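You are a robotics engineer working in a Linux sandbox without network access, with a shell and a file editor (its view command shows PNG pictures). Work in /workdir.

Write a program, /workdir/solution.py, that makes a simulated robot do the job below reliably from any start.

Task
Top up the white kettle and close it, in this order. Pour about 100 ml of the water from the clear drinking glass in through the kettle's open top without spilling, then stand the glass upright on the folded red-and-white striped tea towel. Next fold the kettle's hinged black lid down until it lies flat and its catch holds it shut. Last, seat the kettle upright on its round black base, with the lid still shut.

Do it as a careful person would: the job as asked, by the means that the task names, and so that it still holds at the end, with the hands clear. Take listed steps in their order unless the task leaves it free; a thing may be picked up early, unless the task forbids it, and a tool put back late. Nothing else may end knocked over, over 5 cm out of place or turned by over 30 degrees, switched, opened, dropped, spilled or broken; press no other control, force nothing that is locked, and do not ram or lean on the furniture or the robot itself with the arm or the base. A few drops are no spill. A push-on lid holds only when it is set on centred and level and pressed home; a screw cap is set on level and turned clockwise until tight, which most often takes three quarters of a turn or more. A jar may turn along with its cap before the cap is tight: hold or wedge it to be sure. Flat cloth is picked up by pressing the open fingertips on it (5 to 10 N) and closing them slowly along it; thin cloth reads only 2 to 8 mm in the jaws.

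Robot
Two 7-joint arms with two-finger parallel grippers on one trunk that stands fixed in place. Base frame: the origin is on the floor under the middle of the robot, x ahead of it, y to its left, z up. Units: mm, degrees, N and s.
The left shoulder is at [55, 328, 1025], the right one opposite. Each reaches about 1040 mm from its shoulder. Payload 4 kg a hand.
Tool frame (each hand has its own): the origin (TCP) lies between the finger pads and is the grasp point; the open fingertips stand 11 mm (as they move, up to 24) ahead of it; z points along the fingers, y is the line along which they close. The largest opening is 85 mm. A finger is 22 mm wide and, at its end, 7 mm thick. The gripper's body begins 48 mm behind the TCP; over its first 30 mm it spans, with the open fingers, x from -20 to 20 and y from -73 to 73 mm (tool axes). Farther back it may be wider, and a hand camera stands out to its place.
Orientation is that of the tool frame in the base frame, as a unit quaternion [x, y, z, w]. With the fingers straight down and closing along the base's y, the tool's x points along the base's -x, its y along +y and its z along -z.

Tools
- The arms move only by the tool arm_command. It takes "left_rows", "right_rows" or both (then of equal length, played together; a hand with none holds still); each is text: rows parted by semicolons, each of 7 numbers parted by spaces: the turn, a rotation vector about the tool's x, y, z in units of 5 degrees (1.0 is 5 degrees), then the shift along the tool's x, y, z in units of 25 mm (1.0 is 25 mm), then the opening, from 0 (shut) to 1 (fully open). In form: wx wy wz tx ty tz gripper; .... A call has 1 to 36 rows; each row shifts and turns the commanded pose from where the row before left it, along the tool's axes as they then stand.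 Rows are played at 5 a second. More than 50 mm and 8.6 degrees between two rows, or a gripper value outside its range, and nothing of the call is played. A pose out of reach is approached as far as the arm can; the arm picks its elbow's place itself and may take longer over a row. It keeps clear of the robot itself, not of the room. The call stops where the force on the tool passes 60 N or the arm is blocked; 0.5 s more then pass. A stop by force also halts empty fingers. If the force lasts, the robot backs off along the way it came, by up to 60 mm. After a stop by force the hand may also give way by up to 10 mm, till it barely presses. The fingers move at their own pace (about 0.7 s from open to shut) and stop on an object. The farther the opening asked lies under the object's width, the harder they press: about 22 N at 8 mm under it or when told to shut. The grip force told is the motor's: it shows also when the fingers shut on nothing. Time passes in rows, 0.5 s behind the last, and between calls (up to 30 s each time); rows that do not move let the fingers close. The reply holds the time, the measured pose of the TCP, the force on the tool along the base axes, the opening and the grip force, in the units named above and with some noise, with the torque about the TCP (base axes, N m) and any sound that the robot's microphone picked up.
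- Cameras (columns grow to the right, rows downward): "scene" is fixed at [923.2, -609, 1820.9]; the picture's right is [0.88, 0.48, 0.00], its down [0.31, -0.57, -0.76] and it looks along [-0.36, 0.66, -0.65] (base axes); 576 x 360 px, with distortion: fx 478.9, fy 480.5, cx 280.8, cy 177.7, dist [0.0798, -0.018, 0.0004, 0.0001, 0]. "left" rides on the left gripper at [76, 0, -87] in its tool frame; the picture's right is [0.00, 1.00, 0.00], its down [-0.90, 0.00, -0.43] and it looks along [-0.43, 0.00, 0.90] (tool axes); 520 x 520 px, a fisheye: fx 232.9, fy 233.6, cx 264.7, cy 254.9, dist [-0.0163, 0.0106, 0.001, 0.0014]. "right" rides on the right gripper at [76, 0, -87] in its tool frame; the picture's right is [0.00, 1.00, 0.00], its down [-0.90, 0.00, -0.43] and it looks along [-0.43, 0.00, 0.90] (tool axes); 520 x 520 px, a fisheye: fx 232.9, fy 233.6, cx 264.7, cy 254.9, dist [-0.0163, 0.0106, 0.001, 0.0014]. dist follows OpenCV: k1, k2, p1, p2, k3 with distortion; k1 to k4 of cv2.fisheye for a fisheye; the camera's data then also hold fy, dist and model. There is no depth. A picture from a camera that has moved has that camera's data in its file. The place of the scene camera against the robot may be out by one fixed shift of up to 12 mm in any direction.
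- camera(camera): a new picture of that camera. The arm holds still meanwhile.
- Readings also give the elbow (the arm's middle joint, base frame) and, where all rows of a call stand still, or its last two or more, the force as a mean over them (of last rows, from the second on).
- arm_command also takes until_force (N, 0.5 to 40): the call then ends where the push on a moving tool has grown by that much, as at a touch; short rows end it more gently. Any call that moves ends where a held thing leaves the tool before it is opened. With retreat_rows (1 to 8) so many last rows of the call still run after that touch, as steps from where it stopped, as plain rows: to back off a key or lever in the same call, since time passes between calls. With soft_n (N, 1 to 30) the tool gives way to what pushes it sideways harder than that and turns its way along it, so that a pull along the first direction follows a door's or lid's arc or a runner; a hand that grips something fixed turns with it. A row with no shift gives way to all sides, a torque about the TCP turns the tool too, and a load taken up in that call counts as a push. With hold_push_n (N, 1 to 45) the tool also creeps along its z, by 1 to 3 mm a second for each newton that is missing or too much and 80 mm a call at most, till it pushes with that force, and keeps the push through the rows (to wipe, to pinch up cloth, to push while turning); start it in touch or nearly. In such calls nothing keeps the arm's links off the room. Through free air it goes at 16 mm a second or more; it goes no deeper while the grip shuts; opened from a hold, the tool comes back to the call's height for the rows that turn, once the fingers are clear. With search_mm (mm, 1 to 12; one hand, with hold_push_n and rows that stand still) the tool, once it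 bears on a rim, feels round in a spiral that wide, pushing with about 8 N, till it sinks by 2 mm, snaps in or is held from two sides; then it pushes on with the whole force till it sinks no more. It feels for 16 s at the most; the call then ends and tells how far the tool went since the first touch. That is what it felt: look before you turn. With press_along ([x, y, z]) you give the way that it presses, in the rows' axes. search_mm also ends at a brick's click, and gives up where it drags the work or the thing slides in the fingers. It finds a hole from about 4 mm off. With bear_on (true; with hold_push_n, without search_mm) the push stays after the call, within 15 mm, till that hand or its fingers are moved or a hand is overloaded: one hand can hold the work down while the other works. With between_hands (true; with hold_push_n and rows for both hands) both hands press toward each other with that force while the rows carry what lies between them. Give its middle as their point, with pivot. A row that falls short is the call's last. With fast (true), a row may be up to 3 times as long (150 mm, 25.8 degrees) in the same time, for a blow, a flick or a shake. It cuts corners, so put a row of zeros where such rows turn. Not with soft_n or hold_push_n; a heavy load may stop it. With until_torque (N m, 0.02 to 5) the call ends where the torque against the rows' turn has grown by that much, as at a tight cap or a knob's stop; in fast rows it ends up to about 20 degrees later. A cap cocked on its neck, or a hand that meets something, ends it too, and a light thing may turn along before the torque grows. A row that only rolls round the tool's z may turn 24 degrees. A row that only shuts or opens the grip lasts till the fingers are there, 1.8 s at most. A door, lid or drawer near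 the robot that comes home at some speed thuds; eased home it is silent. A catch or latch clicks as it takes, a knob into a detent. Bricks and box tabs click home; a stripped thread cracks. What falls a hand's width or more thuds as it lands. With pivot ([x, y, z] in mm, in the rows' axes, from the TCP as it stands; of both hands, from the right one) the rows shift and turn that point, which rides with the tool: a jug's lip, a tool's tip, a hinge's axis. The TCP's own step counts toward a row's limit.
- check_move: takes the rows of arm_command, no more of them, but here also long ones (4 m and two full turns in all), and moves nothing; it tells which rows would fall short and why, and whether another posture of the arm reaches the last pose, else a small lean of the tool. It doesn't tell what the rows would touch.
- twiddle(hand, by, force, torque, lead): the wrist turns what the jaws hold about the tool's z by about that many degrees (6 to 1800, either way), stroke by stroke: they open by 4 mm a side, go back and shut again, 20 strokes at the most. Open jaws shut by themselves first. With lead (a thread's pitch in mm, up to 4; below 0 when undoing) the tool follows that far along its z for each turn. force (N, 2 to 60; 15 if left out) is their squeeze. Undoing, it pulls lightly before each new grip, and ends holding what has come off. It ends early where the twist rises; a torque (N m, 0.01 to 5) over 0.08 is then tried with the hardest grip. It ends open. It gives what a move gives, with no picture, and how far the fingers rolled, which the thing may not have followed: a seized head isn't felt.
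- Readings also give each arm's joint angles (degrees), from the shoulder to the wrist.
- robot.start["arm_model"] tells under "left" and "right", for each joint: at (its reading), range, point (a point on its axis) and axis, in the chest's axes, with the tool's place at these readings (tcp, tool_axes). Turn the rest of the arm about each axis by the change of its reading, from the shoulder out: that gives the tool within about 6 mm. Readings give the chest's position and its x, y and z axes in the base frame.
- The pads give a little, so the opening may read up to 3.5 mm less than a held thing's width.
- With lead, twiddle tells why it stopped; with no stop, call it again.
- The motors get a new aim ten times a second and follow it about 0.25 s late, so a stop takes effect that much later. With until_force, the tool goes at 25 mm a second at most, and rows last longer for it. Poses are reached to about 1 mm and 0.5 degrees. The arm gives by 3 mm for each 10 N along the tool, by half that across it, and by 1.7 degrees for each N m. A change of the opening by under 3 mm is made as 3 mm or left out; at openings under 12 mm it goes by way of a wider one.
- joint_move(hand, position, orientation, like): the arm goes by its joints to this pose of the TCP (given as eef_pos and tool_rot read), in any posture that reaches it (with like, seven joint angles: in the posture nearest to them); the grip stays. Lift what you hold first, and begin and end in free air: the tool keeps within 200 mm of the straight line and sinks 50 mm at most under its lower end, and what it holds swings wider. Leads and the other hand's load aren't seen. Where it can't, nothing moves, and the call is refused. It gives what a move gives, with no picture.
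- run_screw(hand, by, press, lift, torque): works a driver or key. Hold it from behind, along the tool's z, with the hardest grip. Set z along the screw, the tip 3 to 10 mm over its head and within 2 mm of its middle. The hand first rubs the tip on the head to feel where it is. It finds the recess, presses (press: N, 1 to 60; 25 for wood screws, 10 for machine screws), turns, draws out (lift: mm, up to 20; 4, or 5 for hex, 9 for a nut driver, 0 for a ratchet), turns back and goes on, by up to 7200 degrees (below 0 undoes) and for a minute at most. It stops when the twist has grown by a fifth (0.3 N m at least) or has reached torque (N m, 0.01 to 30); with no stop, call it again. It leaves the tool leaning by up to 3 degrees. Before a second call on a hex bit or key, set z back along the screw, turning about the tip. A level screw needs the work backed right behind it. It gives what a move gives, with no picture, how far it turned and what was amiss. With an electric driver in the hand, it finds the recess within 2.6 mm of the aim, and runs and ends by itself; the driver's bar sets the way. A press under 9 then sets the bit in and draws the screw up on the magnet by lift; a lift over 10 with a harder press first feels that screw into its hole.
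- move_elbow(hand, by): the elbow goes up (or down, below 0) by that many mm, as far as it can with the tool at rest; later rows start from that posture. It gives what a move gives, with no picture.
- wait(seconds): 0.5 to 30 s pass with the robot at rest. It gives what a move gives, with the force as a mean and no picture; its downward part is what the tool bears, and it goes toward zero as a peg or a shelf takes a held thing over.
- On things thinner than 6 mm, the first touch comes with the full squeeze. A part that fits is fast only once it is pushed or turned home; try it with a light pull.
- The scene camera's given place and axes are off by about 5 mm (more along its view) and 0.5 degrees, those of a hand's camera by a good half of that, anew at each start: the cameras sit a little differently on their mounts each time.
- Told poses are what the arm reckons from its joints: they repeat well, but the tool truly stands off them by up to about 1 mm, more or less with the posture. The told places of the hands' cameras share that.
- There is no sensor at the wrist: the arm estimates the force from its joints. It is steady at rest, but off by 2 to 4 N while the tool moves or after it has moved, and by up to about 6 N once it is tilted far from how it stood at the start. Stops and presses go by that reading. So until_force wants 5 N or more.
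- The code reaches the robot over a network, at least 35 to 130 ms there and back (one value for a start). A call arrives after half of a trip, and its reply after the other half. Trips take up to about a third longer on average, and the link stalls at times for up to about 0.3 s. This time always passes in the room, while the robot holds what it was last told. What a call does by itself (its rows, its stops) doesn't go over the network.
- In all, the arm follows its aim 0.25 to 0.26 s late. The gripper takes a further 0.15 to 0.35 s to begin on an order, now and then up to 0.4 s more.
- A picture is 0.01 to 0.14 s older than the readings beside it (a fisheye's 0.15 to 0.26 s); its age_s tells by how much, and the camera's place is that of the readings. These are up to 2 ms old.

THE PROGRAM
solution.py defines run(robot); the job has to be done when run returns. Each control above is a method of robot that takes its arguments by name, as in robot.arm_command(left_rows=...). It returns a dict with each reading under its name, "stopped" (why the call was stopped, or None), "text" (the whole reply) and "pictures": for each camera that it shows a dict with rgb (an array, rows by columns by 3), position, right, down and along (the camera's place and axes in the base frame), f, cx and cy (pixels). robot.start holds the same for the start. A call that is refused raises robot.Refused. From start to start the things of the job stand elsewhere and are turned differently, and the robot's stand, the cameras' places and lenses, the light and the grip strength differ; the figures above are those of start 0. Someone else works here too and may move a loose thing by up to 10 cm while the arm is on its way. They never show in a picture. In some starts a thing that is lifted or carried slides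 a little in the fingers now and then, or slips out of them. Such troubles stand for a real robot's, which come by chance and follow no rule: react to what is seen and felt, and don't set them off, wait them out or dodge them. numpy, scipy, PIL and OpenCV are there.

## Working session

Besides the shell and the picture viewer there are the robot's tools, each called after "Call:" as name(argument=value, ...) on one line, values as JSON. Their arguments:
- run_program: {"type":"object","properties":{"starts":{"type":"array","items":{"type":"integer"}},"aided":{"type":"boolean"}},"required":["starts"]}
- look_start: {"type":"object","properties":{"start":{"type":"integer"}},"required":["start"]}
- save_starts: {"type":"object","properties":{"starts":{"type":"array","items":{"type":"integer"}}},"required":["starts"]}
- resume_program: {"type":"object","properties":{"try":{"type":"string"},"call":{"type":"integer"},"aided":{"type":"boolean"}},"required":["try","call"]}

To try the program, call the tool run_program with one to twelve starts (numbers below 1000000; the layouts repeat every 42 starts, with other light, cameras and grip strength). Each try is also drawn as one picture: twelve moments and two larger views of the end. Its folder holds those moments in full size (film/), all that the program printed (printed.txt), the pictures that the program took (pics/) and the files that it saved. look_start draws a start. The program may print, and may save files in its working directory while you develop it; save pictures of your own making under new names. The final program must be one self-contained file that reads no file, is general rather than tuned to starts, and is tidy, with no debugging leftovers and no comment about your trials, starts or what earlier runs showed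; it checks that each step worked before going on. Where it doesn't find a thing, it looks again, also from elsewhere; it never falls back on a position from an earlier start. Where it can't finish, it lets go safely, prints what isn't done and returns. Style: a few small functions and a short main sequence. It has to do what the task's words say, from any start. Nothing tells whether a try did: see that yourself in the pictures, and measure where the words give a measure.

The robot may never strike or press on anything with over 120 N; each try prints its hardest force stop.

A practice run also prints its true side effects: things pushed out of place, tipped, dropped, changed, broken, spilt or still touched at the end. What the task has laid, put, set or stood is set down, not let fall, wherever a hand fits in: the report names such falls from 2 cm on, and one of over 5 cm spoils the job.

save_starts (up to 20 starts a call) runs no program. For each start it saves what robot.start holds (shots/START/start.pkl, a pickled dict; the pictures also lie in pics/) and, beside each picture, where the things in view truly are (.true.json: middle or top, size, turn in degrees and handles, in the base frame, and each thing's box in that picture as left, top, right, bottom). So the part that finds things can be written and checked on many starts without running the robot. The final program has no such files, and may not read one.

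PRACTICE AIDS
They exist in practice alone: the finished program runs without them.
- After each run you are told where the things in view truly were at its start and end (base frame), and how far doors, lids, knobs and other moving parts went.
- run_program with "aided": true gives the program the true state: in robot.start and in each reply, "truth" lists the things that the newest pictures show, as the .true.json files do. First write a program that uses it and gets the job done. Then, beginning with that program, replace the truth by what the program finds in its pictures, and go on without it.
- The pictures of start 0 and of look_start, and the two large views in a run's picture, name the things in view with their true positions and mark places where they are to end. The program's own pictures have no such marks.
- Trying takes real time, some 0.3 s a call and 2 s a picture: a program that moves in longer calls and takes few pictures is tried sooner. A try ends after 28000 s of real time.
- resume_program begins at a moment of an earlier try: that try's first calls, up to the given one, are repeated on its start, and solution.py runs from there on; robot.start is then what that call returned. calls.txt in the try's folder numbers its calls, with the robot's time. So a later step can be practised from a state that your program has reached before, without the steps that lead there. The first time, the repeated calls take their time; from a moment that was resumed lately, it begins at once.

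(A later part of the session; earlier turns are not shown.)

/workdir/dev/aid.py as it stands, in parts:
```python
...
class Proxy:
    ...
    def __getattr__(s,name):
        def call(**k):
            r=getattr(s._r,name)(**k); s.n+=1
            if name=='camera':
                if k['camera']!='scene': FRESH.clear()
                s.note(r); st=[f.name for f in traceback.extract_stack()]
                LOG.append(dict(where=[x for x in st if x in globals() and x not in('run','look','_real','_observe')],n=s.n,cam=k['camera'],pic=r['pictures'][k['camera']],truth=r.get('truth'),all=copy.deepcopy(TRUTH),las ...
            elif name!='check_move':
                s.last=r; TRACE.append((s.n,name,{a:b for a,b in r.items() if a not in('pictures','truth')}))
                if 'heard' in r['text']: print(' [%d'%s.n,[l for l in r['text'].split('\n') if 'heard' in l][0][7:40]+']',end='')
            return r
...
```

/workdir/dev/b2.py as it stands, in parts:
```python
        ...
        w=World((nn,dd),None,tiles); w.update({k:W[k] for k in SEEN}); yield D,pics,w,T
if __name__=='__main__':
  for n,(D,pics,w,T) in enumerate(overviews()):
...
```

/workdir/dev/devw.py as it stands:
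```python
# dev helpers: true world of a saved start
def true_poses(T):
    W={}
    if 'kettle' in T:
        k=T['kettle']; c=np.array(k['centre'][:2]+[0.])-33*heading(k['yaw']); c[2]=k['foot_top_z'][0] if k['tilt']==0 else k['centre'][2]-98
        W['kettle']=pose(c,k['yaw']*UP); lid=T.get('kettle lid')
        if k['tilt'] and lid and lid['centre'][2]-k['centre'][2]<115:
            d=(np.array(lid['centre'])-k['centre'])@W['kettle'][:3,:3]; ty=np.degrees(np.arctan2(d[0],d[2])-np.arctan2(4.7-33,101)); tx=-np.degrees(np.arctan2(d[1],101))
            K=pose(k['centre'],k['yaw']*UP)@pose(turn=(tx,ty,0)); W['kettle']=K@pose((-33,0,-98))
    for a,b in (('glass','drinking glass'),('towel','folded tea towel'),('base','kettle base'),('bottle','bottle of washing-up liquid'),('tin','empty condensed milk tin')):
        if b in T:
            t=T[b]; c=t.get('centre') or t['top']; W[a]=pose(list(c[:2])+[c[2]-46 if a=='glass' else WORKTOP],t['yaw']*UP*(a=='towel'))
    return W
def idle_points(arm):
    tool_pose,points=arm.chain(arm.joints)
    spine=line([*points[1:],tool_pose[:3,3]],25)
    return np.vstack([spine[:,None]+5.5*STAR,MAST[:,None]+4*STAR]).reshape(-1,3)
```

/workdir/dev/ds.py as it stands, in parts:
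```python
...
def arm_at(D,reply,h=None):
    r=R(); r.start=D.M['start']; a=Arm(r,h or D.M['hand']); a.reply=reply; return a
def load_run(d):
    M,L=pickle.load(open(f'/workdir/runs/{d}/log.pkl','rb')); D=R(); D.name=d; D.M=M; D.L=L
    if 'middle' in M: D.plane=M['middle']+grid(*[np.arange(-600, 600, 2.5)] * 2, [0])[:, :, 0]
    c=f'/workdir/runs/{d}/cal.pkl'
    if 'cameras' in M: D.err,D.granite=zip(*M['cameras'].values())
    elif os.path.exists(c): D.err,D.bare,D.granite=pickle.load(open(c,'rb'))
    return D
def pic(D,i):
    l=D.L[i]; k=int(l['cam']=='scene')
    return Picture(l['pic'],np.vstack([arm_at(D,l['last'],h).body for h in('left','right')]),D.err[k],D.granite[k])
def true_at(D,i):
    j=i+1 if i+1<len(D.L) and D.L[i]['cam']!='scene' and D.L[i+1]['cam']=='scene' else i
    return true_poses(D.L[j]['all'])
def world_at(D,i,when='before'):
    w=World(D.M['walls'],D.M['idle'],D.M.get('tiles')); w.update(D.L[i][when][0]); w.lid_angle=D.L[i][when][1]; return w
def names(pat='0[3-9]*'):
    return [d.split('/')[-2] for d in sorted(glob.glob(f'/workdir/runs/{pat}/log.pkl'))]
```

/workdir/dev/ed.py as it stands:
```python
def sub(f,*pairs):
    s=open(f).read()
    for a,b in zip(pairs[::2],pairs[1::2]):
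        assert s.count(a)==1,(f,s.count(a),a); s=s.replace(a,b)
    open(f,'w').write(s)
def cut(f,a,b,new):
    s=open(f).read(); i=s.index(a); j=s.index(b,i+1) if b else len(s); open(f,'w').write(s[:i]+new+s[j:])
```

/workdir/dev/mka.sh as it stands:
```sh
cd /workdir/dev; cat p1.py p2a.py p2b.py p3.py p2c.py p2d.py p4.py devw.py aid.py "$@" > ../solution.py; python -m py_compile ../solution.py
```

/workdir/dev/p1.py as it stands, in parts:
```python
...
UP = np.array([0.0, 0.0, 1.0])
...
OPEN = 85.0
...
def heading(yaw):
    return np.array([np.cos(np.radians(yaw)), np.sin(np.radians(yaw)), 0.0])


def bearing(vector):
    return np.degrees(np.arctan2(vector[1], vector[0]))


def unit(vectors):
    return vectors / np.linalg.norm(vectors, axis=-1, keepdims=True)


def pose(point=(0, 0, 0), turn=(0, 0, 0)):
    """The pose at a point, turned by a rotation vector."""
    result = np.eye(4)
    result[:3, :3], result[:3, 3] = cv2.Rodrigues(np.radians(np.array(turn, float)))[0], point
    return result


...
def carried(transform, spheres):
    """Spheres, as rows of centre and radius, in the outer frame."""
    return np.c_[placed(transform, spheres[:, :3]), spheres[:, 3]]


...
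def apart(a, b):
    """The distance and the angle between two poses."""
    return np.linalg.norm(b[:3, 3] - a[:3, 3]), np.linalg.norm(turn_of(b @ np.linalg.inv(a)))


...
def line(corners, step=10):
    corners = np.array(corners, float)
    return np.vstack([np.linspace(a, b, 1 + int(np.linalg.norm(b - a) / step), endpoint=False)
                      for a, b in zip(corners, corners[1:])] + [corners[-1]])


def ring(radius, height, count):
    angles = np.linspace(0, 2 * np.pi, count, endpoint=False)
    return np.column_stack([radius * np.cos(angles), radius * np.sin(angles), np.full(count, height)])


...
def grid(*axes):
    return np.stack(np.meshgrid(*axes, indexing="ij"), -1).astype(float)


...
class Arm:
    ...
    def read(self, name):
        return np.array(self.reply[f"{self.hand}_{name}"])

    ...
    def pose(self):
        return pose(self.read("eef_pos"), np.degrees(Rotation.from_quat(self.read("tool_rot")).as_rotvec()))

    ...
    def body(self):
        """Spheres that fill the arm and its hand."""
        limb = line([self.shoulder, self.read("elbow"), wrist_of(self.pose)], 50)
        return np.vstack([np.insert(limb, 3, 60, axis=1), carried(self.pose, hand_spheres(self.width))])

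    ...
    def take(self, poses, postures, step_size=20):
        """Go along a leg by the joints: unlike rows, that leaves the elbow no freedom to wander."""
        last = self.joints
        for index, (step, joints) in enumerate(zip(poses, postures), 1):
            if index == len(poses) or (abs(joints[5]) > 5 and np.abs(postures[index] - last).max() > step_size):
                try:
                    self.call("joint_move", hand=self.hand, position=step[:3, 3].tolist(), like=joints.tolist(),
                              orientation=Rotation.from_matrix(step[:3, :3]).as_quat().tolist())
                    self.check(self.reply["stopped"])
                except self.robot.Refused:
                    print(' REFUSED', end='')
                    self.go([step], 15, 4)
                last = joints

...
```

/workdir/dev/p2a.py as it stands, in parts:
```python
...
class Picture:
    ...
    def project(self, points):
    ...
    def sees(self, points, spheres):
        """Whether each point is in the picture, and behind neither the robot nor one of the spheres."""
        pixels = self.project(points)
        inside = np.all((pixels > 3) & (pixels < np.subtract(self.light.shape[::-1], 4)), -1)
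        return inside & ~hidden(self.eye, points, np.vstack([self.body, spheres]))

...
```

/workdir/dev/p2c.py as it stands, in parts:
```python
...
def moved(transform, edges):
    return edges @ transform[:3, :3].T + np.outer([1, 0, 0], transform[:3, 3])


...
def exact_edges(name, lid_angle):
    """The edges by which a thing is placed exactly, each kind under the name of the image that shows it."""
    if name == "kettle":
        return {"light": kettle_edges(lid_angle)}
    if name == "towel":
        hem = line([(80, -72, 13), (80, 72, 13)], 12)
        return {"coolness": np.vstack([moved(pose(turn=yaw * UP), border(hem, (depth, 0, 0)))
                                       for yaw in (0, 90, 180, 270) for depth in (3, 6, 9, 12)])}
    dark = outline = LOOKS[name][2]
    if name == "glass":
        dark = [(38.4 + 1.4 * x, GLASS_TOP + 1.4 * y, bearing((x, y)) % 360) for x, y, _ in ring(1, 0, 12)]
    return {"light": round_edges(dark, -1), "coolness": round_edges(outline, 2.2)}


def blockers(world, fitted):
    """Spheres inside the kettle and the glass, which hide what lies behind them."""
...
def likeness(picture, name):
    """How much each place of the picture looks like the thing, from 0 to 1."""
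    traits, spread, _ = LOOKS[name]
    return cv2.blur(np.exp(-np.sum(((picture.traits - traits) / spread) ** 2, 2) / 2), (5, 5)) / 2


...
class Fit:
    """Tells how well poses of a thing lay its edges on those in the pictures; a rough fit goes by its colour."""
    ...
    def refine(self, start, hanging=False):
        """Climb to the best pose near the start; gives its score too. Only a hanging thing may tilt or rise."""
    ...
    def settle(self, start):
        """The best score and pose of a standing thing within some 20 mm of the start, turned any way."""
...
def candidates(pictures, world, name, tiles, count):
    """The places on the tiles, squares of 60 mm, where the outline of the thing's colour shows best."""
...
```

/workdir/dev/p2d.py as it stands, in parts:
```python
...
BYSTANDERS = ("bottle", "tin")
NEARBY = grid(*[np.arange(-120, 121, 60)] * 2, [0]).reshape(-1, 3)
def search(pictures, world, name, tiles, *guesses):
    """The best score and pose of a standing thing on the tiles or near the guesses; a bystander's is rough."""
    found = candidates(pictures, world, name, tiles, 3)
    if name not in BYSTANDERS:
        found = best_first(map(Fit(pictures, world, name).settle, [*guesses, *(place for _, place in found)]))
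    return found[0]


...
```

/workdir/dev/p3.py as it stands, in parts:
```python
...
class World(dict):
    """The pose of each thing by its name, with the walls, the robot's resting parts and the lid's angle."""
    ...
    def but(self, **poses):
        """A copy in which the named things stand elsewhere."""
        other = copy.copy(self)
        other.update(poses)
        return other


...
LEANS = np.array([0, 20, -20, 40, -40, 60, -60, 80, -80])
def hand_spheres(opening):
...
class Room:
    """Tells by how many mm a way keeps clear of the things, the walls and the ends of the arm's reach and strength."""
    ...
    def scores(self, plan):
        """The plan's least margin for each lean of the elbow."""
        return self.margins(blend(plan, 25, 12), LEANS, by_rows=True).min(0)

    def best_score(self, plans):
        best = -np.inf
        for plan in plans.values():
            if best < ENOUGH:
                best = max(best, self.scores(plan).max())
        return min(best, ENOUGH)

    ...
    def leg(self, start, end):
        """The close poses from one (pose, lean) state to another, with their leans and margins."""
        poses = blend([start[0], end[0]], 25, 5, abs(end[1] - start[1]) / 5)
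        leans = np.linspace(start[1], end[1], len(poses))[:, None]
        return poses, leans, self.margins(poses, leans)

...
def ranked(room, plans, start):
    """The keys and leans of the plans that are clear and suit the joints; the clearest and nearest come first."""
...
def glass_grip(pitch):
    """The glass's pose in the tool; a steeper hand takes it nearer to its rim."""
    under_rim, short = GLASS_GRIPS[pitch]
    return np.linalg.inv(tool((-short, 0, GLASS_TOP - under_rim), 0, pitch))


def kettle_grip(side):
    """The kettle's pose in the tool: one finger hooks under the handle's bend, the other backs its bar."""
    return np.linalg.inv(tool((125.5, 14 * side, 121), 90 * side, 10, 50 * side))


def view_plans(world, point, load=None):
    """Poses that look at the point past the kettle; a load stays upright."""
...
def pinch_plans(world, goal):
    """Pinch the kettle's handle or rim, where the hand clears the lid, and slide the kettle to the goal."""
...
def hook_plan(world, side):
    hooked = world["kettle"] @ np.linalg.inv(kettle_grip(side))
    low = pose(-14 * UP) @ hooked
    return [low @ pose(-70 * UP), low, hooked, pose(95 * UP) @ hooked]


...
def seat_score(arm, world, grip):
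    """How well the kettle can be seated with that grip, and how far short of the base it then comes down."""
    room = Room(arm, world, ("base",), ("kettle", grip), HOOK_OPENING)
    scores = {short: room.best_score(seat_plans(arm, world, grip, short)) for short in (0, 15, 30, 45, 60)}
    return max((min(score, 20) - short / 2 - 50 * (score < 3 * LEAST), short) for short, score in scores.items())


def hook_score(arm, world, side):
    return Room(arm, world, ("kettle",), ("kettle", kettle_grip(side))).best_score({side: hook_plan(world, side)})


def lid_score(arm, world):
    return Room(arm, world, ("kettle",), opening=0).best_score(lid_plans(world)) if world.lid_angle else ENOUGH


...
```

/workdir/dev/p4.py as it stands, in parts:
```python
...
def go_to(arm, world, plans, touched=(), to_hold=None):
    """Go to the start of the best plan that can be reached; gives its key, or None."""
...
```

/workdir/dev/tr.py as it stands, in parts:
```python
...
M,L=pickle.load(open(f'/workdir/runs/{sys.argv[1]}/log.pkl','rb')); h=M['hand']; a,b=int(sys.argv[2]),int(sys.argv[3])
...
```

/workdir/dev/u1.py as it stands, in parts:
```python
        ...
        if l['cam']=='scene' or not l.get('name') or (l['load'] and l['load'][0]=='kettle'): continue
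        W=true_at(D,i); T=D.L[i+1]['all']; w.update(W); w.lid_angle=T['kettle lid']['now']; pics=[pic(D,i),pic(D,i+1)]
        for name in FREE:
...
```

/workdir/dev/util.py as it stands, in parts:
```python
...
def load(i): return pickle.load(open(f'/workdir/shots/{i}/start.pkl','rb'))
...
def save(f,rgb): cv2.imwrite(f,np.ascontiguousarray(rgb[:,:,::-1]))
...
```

View /workdir/dev/v.png

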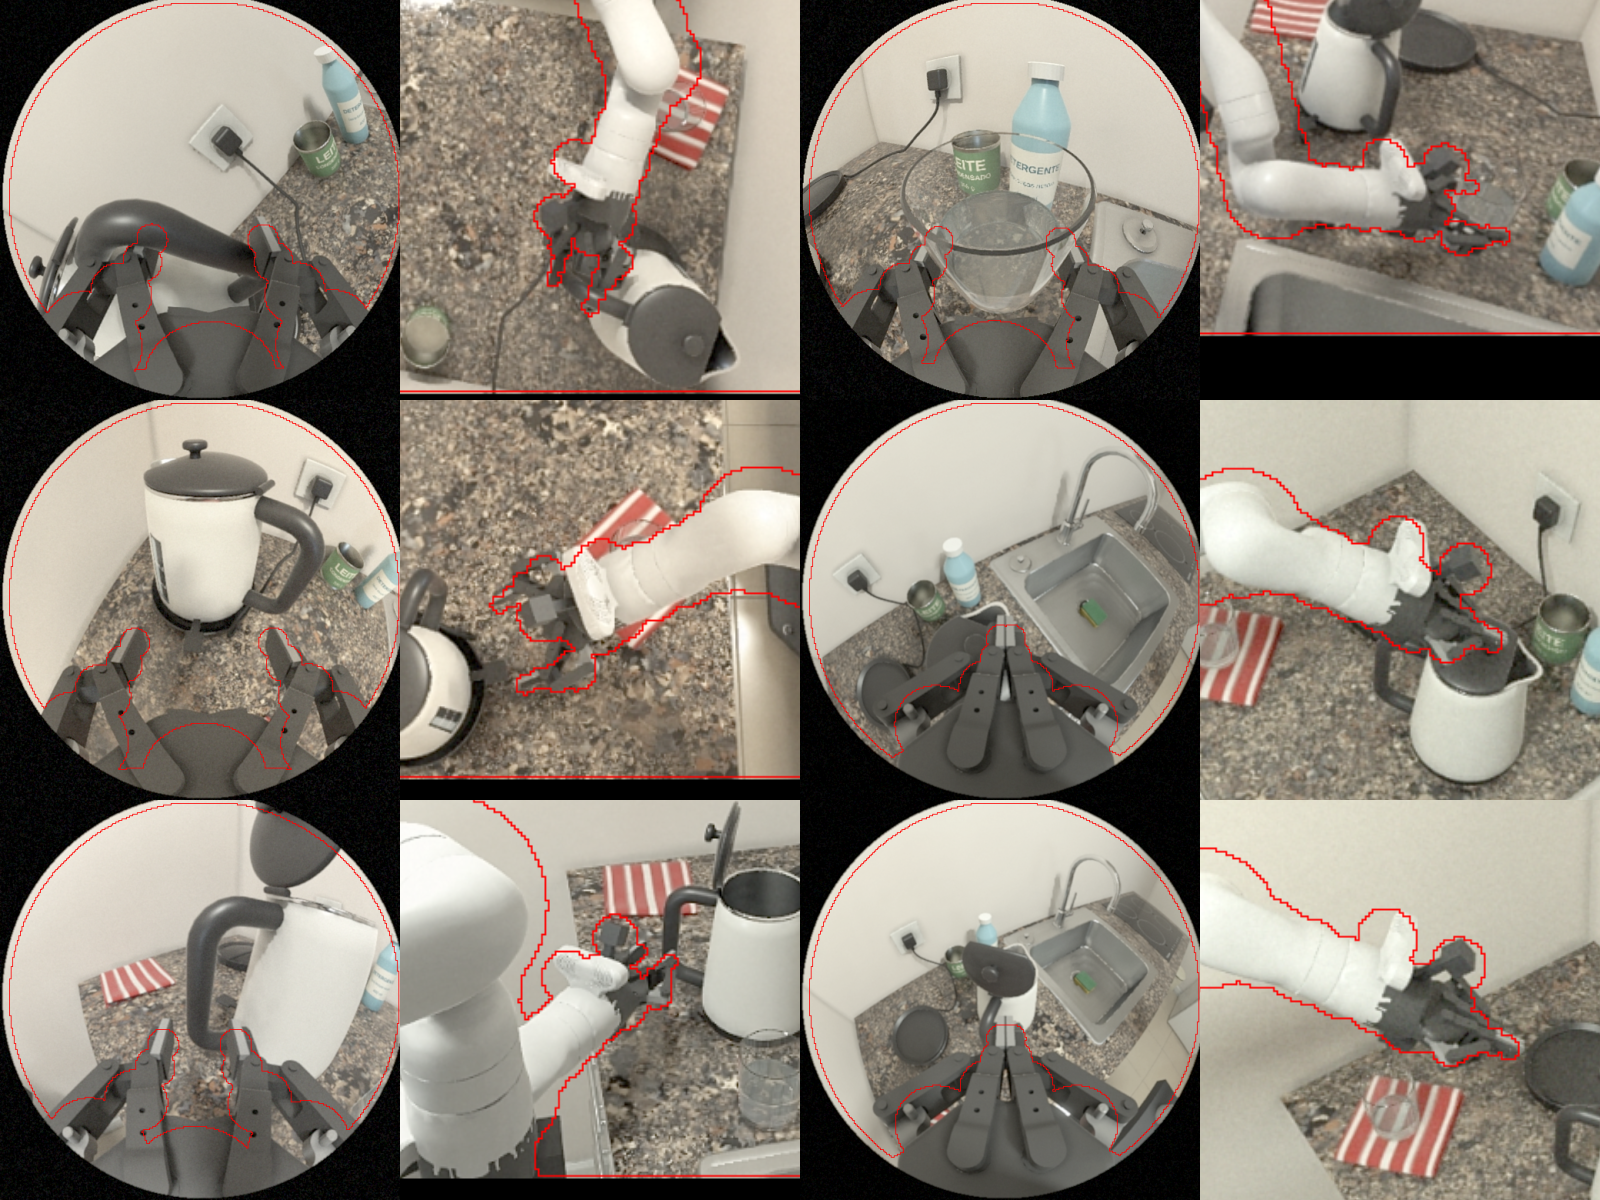

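```bash
cd /workdir/dev; python - <<'E'
from ed import *
sub('p1.py','''carried(self.pose, hand_spheres(self.width))])''','''carried(self.pose, hand_spheres(self.width)) + [0, 0, 0, 10]])''','''"""Spheres that fill the arm and its hand."""''','''"""Spheres that cover the arm and its hand."""''')
sub('p2c.py','''        hem = line([(80, -72, 13), (80, 72, 13)], 12)''','''        hem = line([(80, -72, 13), (80, 72, 13)], 18)''','for depth in (3, 6, 9, 12)','for depth in range(3, 24, 4)')
E
cat > mv.py <<'E'
from ds import *
from multiprocessing import Pool
def count(fit,start):
    sp=blockers(fit.world.but(**{fit.name:start}),fit.name); c=0
    for edges,picture,image in fit.layers:
        points,_,normals=moved(start,edges).swapaxes(0,1); s=np.abs(np.sum(unit(points-picture.eye)*normals,1))<0.065; c+=picture.sees(points[s],sp).sum()
    return c
def job(d):
    D=load_run(d); out=[]; rng=np.random.default_rng(1)
    for i in range(6,len(D.L)-1):
        l=D.L[i]
        if l['cam']=='scene' or 'before' not in l or rng.random()<0.5: continue
        W=true_at(D,i); w=world_at(D,i,'after'); held=l['load'] and l['load'][0]; ps=[pic(D,i),pic(D,i+1)]
        for n in('kettle','towel','base','glass'):
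            if n in W and n!=held and not(n=='kettle' and W[n][2,3]>912 and D.L[i+1]['all']['kettle']['tilt']): w[n]=W[n]
        w.lid_angle=D.L[i+1]['all']['kettle lid']['now'] if 'now' in D.L[i+1]['all'].get('kettle lid',{}) else w.lid_angle
        for n in('kettle','towel','base','glass'):
            if n==held or n not in W: continue
            f=Fit(ps,w,n); s,P=f.refine(w[n]); r=dict(d=d,i=i,n=n,t=l['name']==n,s=s,c=count(f,P),e=apart(P,w[n])[0],held=held,z=w[n][2,3])
            fs=[f.settle(p) for _,p in candidates(ps,w,n,w[n][:3,3]+NEARBY,3)]; r['found']=[(a,count(f,b),apart(b,w[n])[0]) for a,b in fs]
            K=pose(rng.uniform(30,100)*heading(rng.uniform(0,360)))@w[n]; a,b=f.refine(K); r['gone']=(a,count(f,b),apart(b,w[n])[0]); out.append(r)
    return out
if __name__=='__main__':
    with Pool(2) as p: R=sum(p.map(job,names('03[239]*'),1),[])
    pickle.dump(R,open('mv.pkl','wb')); print(len(R))
E
time OMP_NUM_THREADS=1 python mv.py
```

```text
920
real	4m38.085s
user	8m47.910s
sys	0m2.561s
```

```bash
cd /workdir/dev; cat > mv2.py <<'E'
import pickle,numpy as np,matplotlib; matplotlib.use('Agg'); import matplotlib.pyplot as P
R=pickle.load(open('mv.pkl','rb')); f,ax=P.subplots(2,2,figsize=(14,10))
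for a,n in zip(ax.ravel(),('kettle','towel','base','glass')):
    r=[x for x in R if x['n']==n]
    F=np.array([y[:2] for x in r for y in x['found'] if y[2]>20]); a.scatter(F[:,1],F[:,0],s=9,c='r')
    G=np.array([x['gone'][:2] for x in r if x['gone'][2]>20]); a.scatter(G[:,1],G[:,0],s=9,c='orange')
    a.scatter([x['c'] for x in r],[x['s'] for x in r],s=[22 if x['t'] else 7 for x in r],c=['b' if x['z']>915 else 'g' for x in r]); a.set_title(n); a.grid()
P.tight_layout(); P.savefig('v.png',dpi=85)
E
python mv2.py
```

```text
Traceback (most recent call last):
  File "/workdir/dev/mv2.py", line 1, in <module>
    import pickle,numpy as np,matplotlib; matplotlib.use('Agg'); import matplotlib.pyplot as P
    ^^^^^^^^^^^^^^^^^^^^^^^^^^^^^^^^^^^^
ModuleNotFoundError: No module named 'matplotlib'
```

View /workdir/dev/v.png

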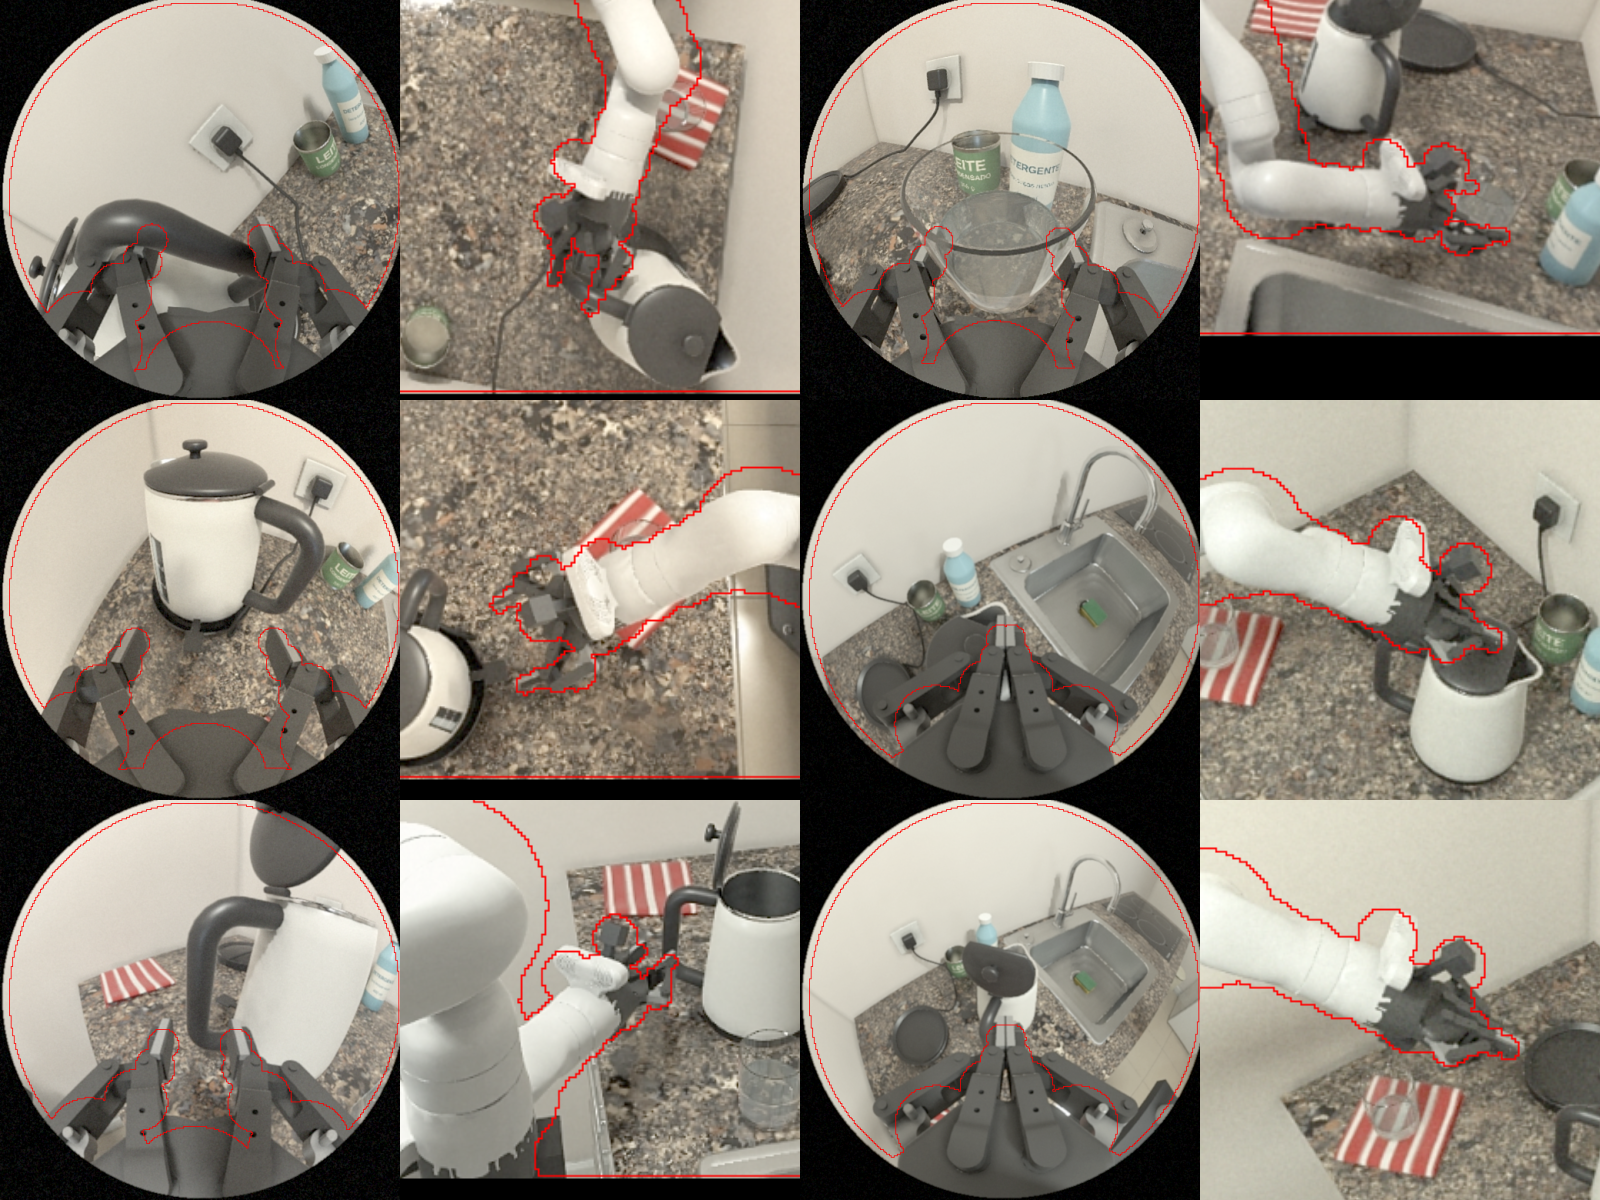

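```bash
cd /workdir/dev; cat > mv2.py <<'E'
import pickle,numpy as np,cv2,util
R=pickle.load(open('mv.pkl','rb')); ims=[]
for n in('kettle','towel','base','glass'):
    r=[x for x in R if x['n']==n]; im=np.full((420,560,3),255,np.uint8); mc=max(x['c'] for x in r); ms=max(x['s'] for x in r)
    px=lambda c,s:(int(35+510*c/mc),int(370-360*s/ms))
    st=100 if ms>400 else 50 if ms>150 else 20
    for s in range(0,int(ms),st): cv2.line(im,px(0,s),px(mc,s),(220,)*3); cv2.putText(im,str(s),(0,px(0,s)[1]),0,0.4,(0,0,0))
    for c in range(0,int(mc),100 if mc>400 else 50): cv2.line(im,px(c,0),px(c,ms),(220,)*3); cv2.putText(im,str(c),(px(c,0)[0],415),0,0.4,(0,0,0))
    for x in r:
        for y in x['found']:
            if y[2]>20: cv2.circle(im,px(y[1],y[0]),2,(255,0,0),-1)
        if x['gone'][2]>20: cv2.circle(im,px(x['gone'][1],x['gone'][0]),2,(255,170,0),-1)
    for x in r: cv2.circle(im,px(x['c'],x['s']),4 if x['t'] else 2,(0,0,255) if x['z']>915 else (0,150,0),1 if x['t'] else -1)
    cv2.putText(im,n,(60,20),0,0.6,(0,0,0)); ims.append(im)
util.save('v.png',util.grid(ims,2))
E
python mv2.py
```

```text
(no output)
```

View /workdir/dev/v.png

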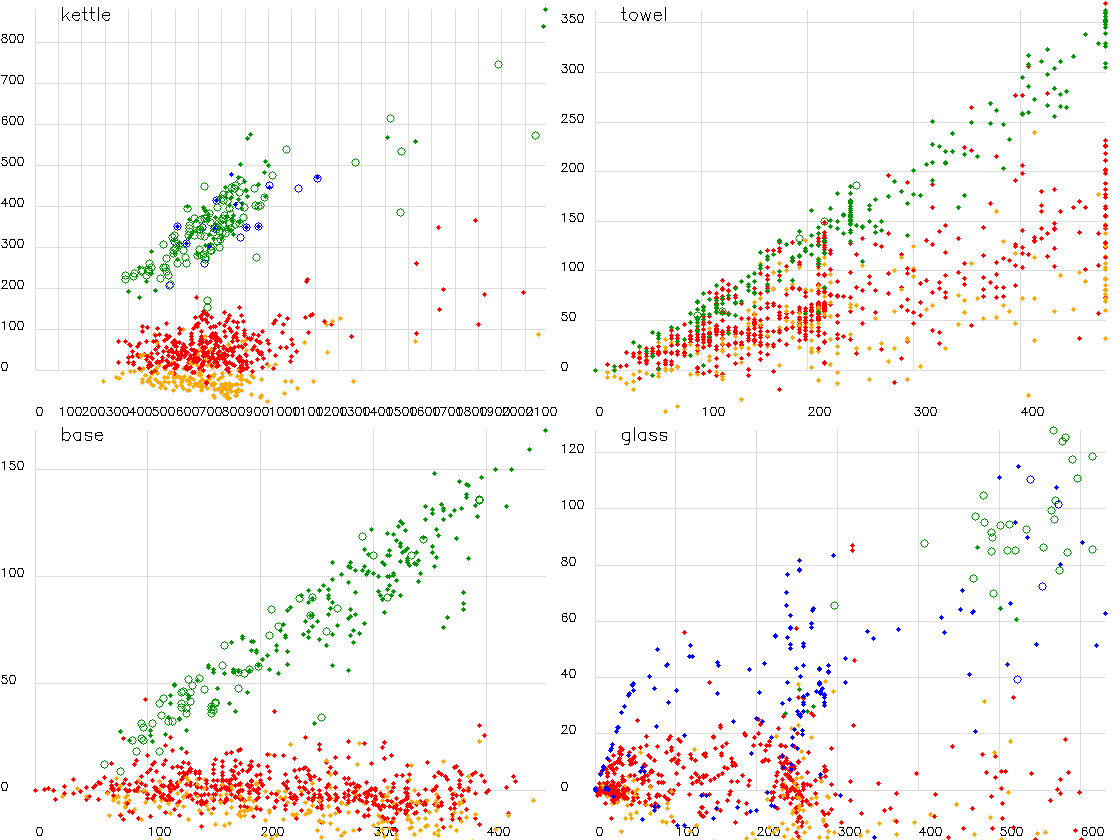

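```bash
cd /workdir/dev; cat tr.py; python - <<'E'
from ds import *
D=load_run('039_start4209'); print(D.M['walls'])
for n,name,r in D.M['trace'][-9:]:
    a=arm_at(D,r); print(n,name,a.pose[:3,3],a.joints,'elb',a.read('elbow'),'lean',a.lean,(r['stopped'] or '')[:50])
E
tail -8 ../runs/039_start4209/calls.txt | cut -c1-420
```

```text
import sys,pickle,numpy as np
np.set_printoptions(precision=0,suppress=True,linewidth=200)
M,L=pickle.load(open(f'/workdir/runs/{sys.argv[1]}/log.pkl','rb')); h=M['hand']; a,b=int(sys.argv[2]),int(sys.argv[3])
for n,name,r in M['trace']:
    if a<=n<=b: print(n,name[:7],'%.0fs'%r['time'],np.array(r[h+'_eef_pos']),'F',np.array(r[h+'_ft_force']),'w%.1f'%r[h+'_gripper_width'],'el',np.array(r[h+'_elbow']),(r['stopped'] or '')[26:70],np.array(r[h+'_joint angles']) if len(sys.argv)>4 else '')
(array([[0., 1., 0.],
       [1., 0., 0.]]), array([ 532.4, 1107. ]))
124 wait [ 640.7   11.8 1187.5] [  56.    46.8    1.8   50.6 -107.7  -92.1   81.6] elb [ 236.1   79.1 1313. ] lean 0 
127 joint_move [ 617.8   39.9 1219.8] [  55.3   33.1   -0.5   70.1 -104.8  -83.2   78. ] elb [ 194.9  143.9 1377.2] lean 0 
128 joint_move [ 582.7   82.  1268.4] [  52.3   15.4   -3.3   89.1 -101.   -70.6   79.9] elb [ 132.1  245.1 1429.9] lean 0 
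129 joint_move [ 547.2  123.8 1316.8] [  46.7   -1.8   -3.2   99.8 -104.1  -53.4   91.9] elb [  55.2  344.  1445. ] lean 0 
130 joint_move [ 536.2  137.7 1332.6] [  45.5   -7.    -1.1  101.6 -107.9  -46.9   99.1] elb [  28.1  370.  1441.9] lean 0 
131 joint_move [ 557.1  160.6 1297.6] [  36.2   -9.4    2.5  110.2 -103.2  -26.4   97.6] elb [   8.1  375.1 1440. ] lean 0 
132 joint_move [ 567.1  171.6 1279.9] [ 26.4  -9.3   1.  113.2 -99.3 -14.1  95.5] elb [   2.  365. 1440.] lean 0 
133 arm_command [ 588.2  193.5 1244.5] [ 67.3 -11.7  48.6 118.4 -33.7  -5.9  41.9] elb [  36.   407.  1437.9] lean -10 
134 arm_command [ 608.4  203.7 1207.2] [ 97.7 -21.3  77.9 120.  -19.6  -9.1  42.7] elb [  89.8  474.9 1418.9] lean -30 stopped in row 4 (left hand): the arm was blocked 
127 191.0 s joint_move
128 192.6 s joint_move
129 194.1 s joint_move
130 195.3 s joint_move
131 197.1 s joint_move
132 198.4 s joint_move
133 200.4 s arm_command
134 202.8 s arm_command
```

```bash
cd /workdir/dev; python - <<'E'
from ed import *
sub('aid.py','''            r=getattr(s._r,name)(**k); s.n+=1
''','''            try: r=getattr(s._r,name)(**k); s.n+=1
            except s.Refused as e: print(' REFUSED',str(e)[:200],np.array(k.get('like',0)),end=''); raise
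''')
sub('p1.py',"""                    print(' REFUSED', end='')
""","")
E
cat > xr.py <<'E'
def restore(robot,run,i,when='after',opening=OPEN):
    M,L=pickle.load(open('/workdir/runs/%s/log.pkl'%run,'rb')); st=dict(M['start']); st.update(robot.start); robot.start=st
    arm=Arm(robot,M['hand']); arm.other=Arm(robot,'left' if M['hand']=='right' else 'right'); arm.cameras=M['cameras']; arm.opening=opening
    world=World(M['walls'],M['idle'],M['tiles']); world.update(L[i][when][0]); world.lid_angle=L[i][when][1]; arm.load=L[i]['grip']; arm.first_grip=glass_grip(15)
    META.update({k:v for k,v in M.items() if k not in('trace','start')}); return arm,world
E
cat > x7.py <<'E'
def _real(robot):
    arm,world=restore(robot,'039_start4209',20,opening=0)
    spot=(world['kettle'][:3, 3] + ring(120, 40, 4))[0]
    go_to(arm, world, view_plans(world, spot, arm.load))
E
sh mka.sh xr.py x7.py
```

```text
(no output)
```

Call:
resume_program(try="039_start4209", call=124, aided=true)

```text
start 4209: the program ran to its end; ended at 201 s after 13 calls; force stops 0; side effects: cream glass is still touched; picture: runs/040_start4209/film.png
truly, at the start (base frame, mm): drinking glass middle [673.0, -64.0, 956.0], turned 83.0 degrees; kettle middle [679.0, 100.0, 1008.0], turned -168.0 degrees; folded tea towel middle [612.0, 430.0, 918.0], turned -6.0 degrees; kettle lid middle [658.0, 95.0, 1166.0], turned to 81.8 degrees (shut 0.0, open 82.0); kettle base top [913.0, 342.0, 927.0], turned 4.0 degrees; kettle switch middle [636.0, 189.0, 932.0], turned to 0.0 degrees (shut 0.0, open 14.0); top kitchen unit drawer middle [725.0, 249.0, 787.0], slid to 0.0 (shut 0.0, open 475.0)
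truly, at the end (base frame, mm): drinking glass middle [612.0, 198.0, 1217.0], turned 69.0 degrees; kettle middle [699.0, 140.0, 1008.0], turned 110.0 degrees; folded tea towel middle [612.0, 430.0, 918.0], turned -6.0 degrees; kettle lid middle [691.0, 160.0, 1166.0], turned to 82.0 degrees (shut 0.0, open 82.0); kettle base top [913.0, 342.0, 927.0], turned 4.0 degrees; kettle switch middle [782.0, 196.0, 932.0], turned to 0.0 degrees (shut 0.0, open 14.0); kettle base cord middle [956.0, 274.0, 971.0]; top kitchen unit drawer middle [725.0, 249.0, 787.0], slid to 0.0 (shut 0.0, open 475.0); kettle base middle [913.0, 342.0, 921.0], turned 94.0 degrees
truly, parts that move: kettle lid turns from 0 (shut) to 82 (open) degrees: 81.8 at the start, 81.8 to 82 on the way, 82 at the end; kettle switch turns from 0 (shut) to 14 (open) degrees: 0 at the start, 0 to 0 on the way, 0 at the end; top kitchen unit drawer slides from 0 (shut) to 475 (open) mm: 0 at the start, 0 to 0 on the way, 0 at the end; second kitchen unit drawer slides from 0 (shut) to 475 (open) mm: 0 at the start, 0 to 0 on the way, 0 at the end
 REFUSED it found no way there; nothing moved [  10.7   -6.6    0.   117.7 -125.1    8.8  127.4] REFUSED it found no way there; nothing moved [   3.7   -3.6    0.   118.6 -114.7   19.3  121.1] REFUSED it found no way there; nothing moved [  -7.8    4.4    0.   117.9 -107.3   37.2  122.9] FAILED Unfinished('the arm stopped: stopped in row 4 (left hand): the arm was blocked (upper arm on something outside); the commanded pos [('travel', 1146), ('take', 224), ('go', 265), ('check', 259)] END [-202.7 -233. ] z -17.0 tilt 0 cpu0
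```

```bash
cd /workdir/dev; cat > a1.py <<'E'
from ds import *
D=load_run('039_start4200')
idx=[i for i,l in enumerate(D.L) if i%2==0 and l['where'][0]=='shut_lid' and 'approach' not in l['where']]
for i in [idx[0]-4]+idx[:3]:
    w=world_at(D,i,'after'); a=arm_at(D,D.L[i]['last']); a.opening=38; K=w['kettle']
    seats = {side: seat_score(a, w, kettle_grip(side))[0] for side in (1, -1)}
    print(i,K[:2,3],'%.0f'%bearing(K[:3,0]),seats)
    for turn in range(-165,166,30):
        w2=w.but(kettle=K@pose(turn=turn*UP)); print('  %d:%.0f,%.0f,%.0f'%(turn,lid_score(a,w2),hook_score(a,w2,1),hook_score(a,w2,-1)),end='')
    print('\n  pinch',[(t,round(Room(a,w,('kettle',),opening=38).best_score(pinch_plans(w,K@pose(turn=t*UP))))) for t in (-60,-45,-30,30,45,60)])
D=load_run('039_start4211'); i=len(D.L)-2; w=world_at(D,i,'after'); a=arm_at(D,D.L[i]['last']); print({n:w[n][:2,3] for n in w},[hook_score(a,w,s) for s in(1,-1)], a.pose[:3,3],a.joints)
for s in (1,-1):
    room=Room(a,w,('kettle',),('kettle',kettle_grip(s)),85); pl={s:hook_plan(w,s)}; print(room.scores(pl[s]),list(ranked(room,pl,a.pose)))
    r2=Room(a,w,(),None,85); print([r2.leg((pl[s][0],l),(pl[s][0],l))[2].min() for l in LEANS])
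E
python a1.py
```

```text
34 [792.1 137.9] -12 {1: -2.5, -1: np.float64(12.5)}
  -165:25,-66,-110  -135:25,-18,-269  -105:25,20,-372  -75:25,25,-410  -45:25,-108,-379  -15:-86,-159,-282  15:-54,-304,-133  45:7,-390,-83  75:25,-408,11  105:25,-358,-3  135:25,-244,-11  165:25,-78,25
  pinch [(-60, 25), (-45, 25), (-30, 25), (30, 25), (45, 25), (60, 25)]
38 [735.2 151.6] -11 {1: -2.5, -1: np.float64(12.5)}
  -165:25,-79,-62  -135:25,-26,-217  -105:25,25,-316  -75:25,25,-352  -45:25,20,-320  -15:-45,-110,-224  15:-42,-251,-77  45:10,-333,-96  75:25,-350,-1  105:25,-300,-7  135:25,-187,-24  165:25,-23,-19
  pinch [(-60, 25), (-45, 25), (-30, 25), (30, 25), (45, 25), (60, 25)]
42 [738.2 153.1] 35 {1: -2.5, -1: np.float64(12.5)}
  -165:25,-7,-281  -135:25,25,-347  -105:25,25,-345  -75:25,-45,-277  -45:-86,-196,-149  -15:-24,-306,-109  15:25,-353,-56  45:25,-333,25  75:25,-247,-26  105:25,-104,-25  135:25,-105,-8  165:25,-26,-156
  pinch [(-60, 25), (-45, 25), (-30, 25), (30, 25), (45, 5), (60, -32)]
46 [741.2 152.7] -14 {1: -2.5, -1: np.float64(12.5)}
  -165:25,-86,-52  -135:25,-24,-210  -105:25,19,-315  -75:25,25,-357  -45:25,25,-331  -15:-34,-101,-240  15:-25,-246,-94  45:-2,-334,-101  75:25,-356,-12  105:25,-312,-1  135:25,-204,-30  165:25,-43,-18
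  pinch [(-60, 25), (-45, 25), (-30, 25), (30, 25), (45, 25), (60, 25)]
{'kettle': array([844.2,  19. ]), 'towel': array([564. , 144.1]), 'base': array([881.6, 345.6]), 'bottle': array([1004.1,  -69.4]), 'tin': array([984.1,  60.6]), 'glass': array([562.5, 143.5])} [np.float64(-411.0749778152899), np.float64(-3.095239530004555)] [ 703.5  -31.  1060. ] [  46.4   45.7   -3.    59.4 -119.8  -64.4   89.1]
[-411.1 -411.1 -411.1 -411.1 -411.1 -411.1 -411.1 -411.1 -411.1] []
[np.float64(-411.0749778152899), np.float64(-411.0749778152899), np.float64(-411.0749778152899), np.float64(-411.0749778152899), np.float64(-411.0749778152899), np.float64(-411.0749778152899), np.float64(-411.0749778152899), np.float64(-411.0749778152899), np.float64(-411.0749778152899)]
[-27.4  -3.1 -20.8  -3.1  -3.1  -3.1  -3.1  -3.1  -7.3] []
[np.float64(1.856795123043831), np.float64(1.856795123043831), np.float64(1.856795123043831), np.float64(1.856795123043831), np.float64(1.856795123043831), np.float64(1.856795123043831), np.float64(1.856795123043831), np.float64(1.856795123043831), np.float64(-2.8924619445810436)]
```

```bash
cd /workdir/dev; cat > b4.py <<'E'
from ds import *
from multiprocessing import Pool
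def job(d):
    D=load_run(d); W=true_poses(D.L[-1]['all']); out=''
    for n in BYSTANDERS:
        if n not in W: continue
        w=World(D.M['walls'],D.M['idle'],D.M['tiles']); w.update(D.M['world'])
        first=[i for i,l in enumerate(D.L) if 'before' in l][0]
        ps=[pic(D,i) for i in range(first) if D.L[i]['cam']!='scene' or i==5]
        s,P=search(ps,w,n,w.tiles); e=apart(P,W[n])[0]
        if e<12: continue
        out+='\n%s %s %.0f/%.0f:'%(d[9:],n,s,e)
        for i in range(first,len(D.L)-1,2):
            if 'before' not in D.L[i]: continue
            w=world_at(D,i,'after'); s,P=search([pic(D,i),pic(D,i+1)],w,n,D.M['world'][n][:3,3]+NEARBY); out+=' %.0f/%.0f'%(s,apart(P,W[n])[0])
    return out
with Pool(2) as p: print(''.join(p.map(job,names('03[239]*'),1)))
E
OMP_NUM_THREADS=1 python b4.py
```

```text
multiprocessing.pool.RemoteTraceback: 
"""
Traceback (most recent call last):
  File "/workdir/dev/b4.py", line 15, in job
    w=world_at(D,i,'after'); s,P=search([pic(D,i),pic(D,i+1)],w,n,D.M['world'][n][:3,3]+NEARBY); out+=' %.0f/%.0f'%(s,apart(P,W[n])[0])
                                                                  ~~~~~~~~~~~~^^^
KeyError: 'tin'
"""

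The above exception was the direct cause of the following exception:

Traceback (most recent call last):
  File "/workdir/dev/b4.py", line 17, in <module>
    with Pool(2) as p: print(''.join(p.map(job,names('03[239]*'),1)))
                                     ~~~~~^^^^^^^^^^^^^^^^^^^^^^^^^
KeyError: 'tin'
```

```bash
cd /workdir/dev; sed -i "s/D.M\['world'\]\[n\]\[:3,3\]+NEARBY/D.M['world'].get(n,W[n])[:3,3]+NEARBY/" b4.py; OMP_NUM_THREADS=1 python b4.py
```

```text
3 tin 16/45: 50/10 50/10 63/10 33/10 29/10 29/10 48/10 39/5 47/10 28/10 34/10 44/10 50/17 28/10 40/10 36/5
7 bottle 160/16: 347/3 374/3 367/3 340/3 326/3 337/3 368/3 372/3 324/3 366/3 374/3 380/3 373/3 375/3 373/3 368/3 332/3 329/3
7 tin 0/212: 23/16 27/16 24/16 4/21 4/29 4/21 14/7 11/7 4/21 14/16 19/21 4/35 19/7 26/7 25/7 37/7 25/7 24/7
3 tin 26/26: 56/10 43/10 56/10 36/10 34/10 36/10 55/10 57/10 49/10 35/10 36/10 43/10 47/10 32/5 56/5 54/10 57/5 65/10 62/6 61/6
4204 bottle 74/23: 42/48 46/3 46/3 56/3 40/3 38/7 53/3 46/3 57/3 67/3 40/48 40/48 79/3 42/7 30/48 88/3 97/3 94/3 84/3 57/3 54/3 54/3
4210 tin 46/16: 54/2 62/2 40/11 9/2 9/2 9/2 17/2 12/2 25/2 9/2 31/2 10/2 34/12 24/2 28/12 31/12 39/2 39/2
4211 tin 19/55: 5/53 5/53 5/53 6/27 7/27 7/27 4/63 6/4 18/57 7/63
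4215 bottle 47/25: 47/10 79/5 83/5 63/5 73/5 40/46 40/46 88/5 89/5 40/46 89/10 103/10 84/5 38/13 38/13 38/13 38/13 43/10 42/10
4216 tin 51/24: 66/19 68/19 52/30 27/19 26/19 25/19 53/19 24/19 24/19 60/19 36/19 21/19 42/9 58/19 53/19 35/9 45/9 41/9 40/9 39/9 40/9 45/9 48/19 44/9 44/9
```

```bash
cd /workdir/dev; cat > b5.py <<'E'
from ds import *
ims=[]
for d,ii in (('039_start4211',(0,2,4,5,6)),('039_start4216',(0,2,4,5,6)),('033_start3',(0,2,4,5,6))):
    D=load_run(d); W=true_poses(D.L[-1]['all'])
    for i in ii:
        p=pic(D,i); c=p.project(W['tin'][None,:3,3]+40*UP)[0]; s=2.0; A=np.array([[s,0,130-s*c[0]],[0,s,130-s*c[1]]])
        im=cv2.warpAffine(np.clip(255*(p.data['rgb']/255.)**0.7,0,255).astype(np.uint8),A,(260,260)); lk=cv2.warpAffine(likeness(p,'tin'),A,(260,260))
        im[...,0]=np.maximum(im[...,0],np.clip(lk*900,0,255)*(np.indices(lk.shape).sum(0)%2)); ims.append(im)
util.save('v.png',util.grid(ims,5))
E
python b5.py
```

```text
(no output)
```

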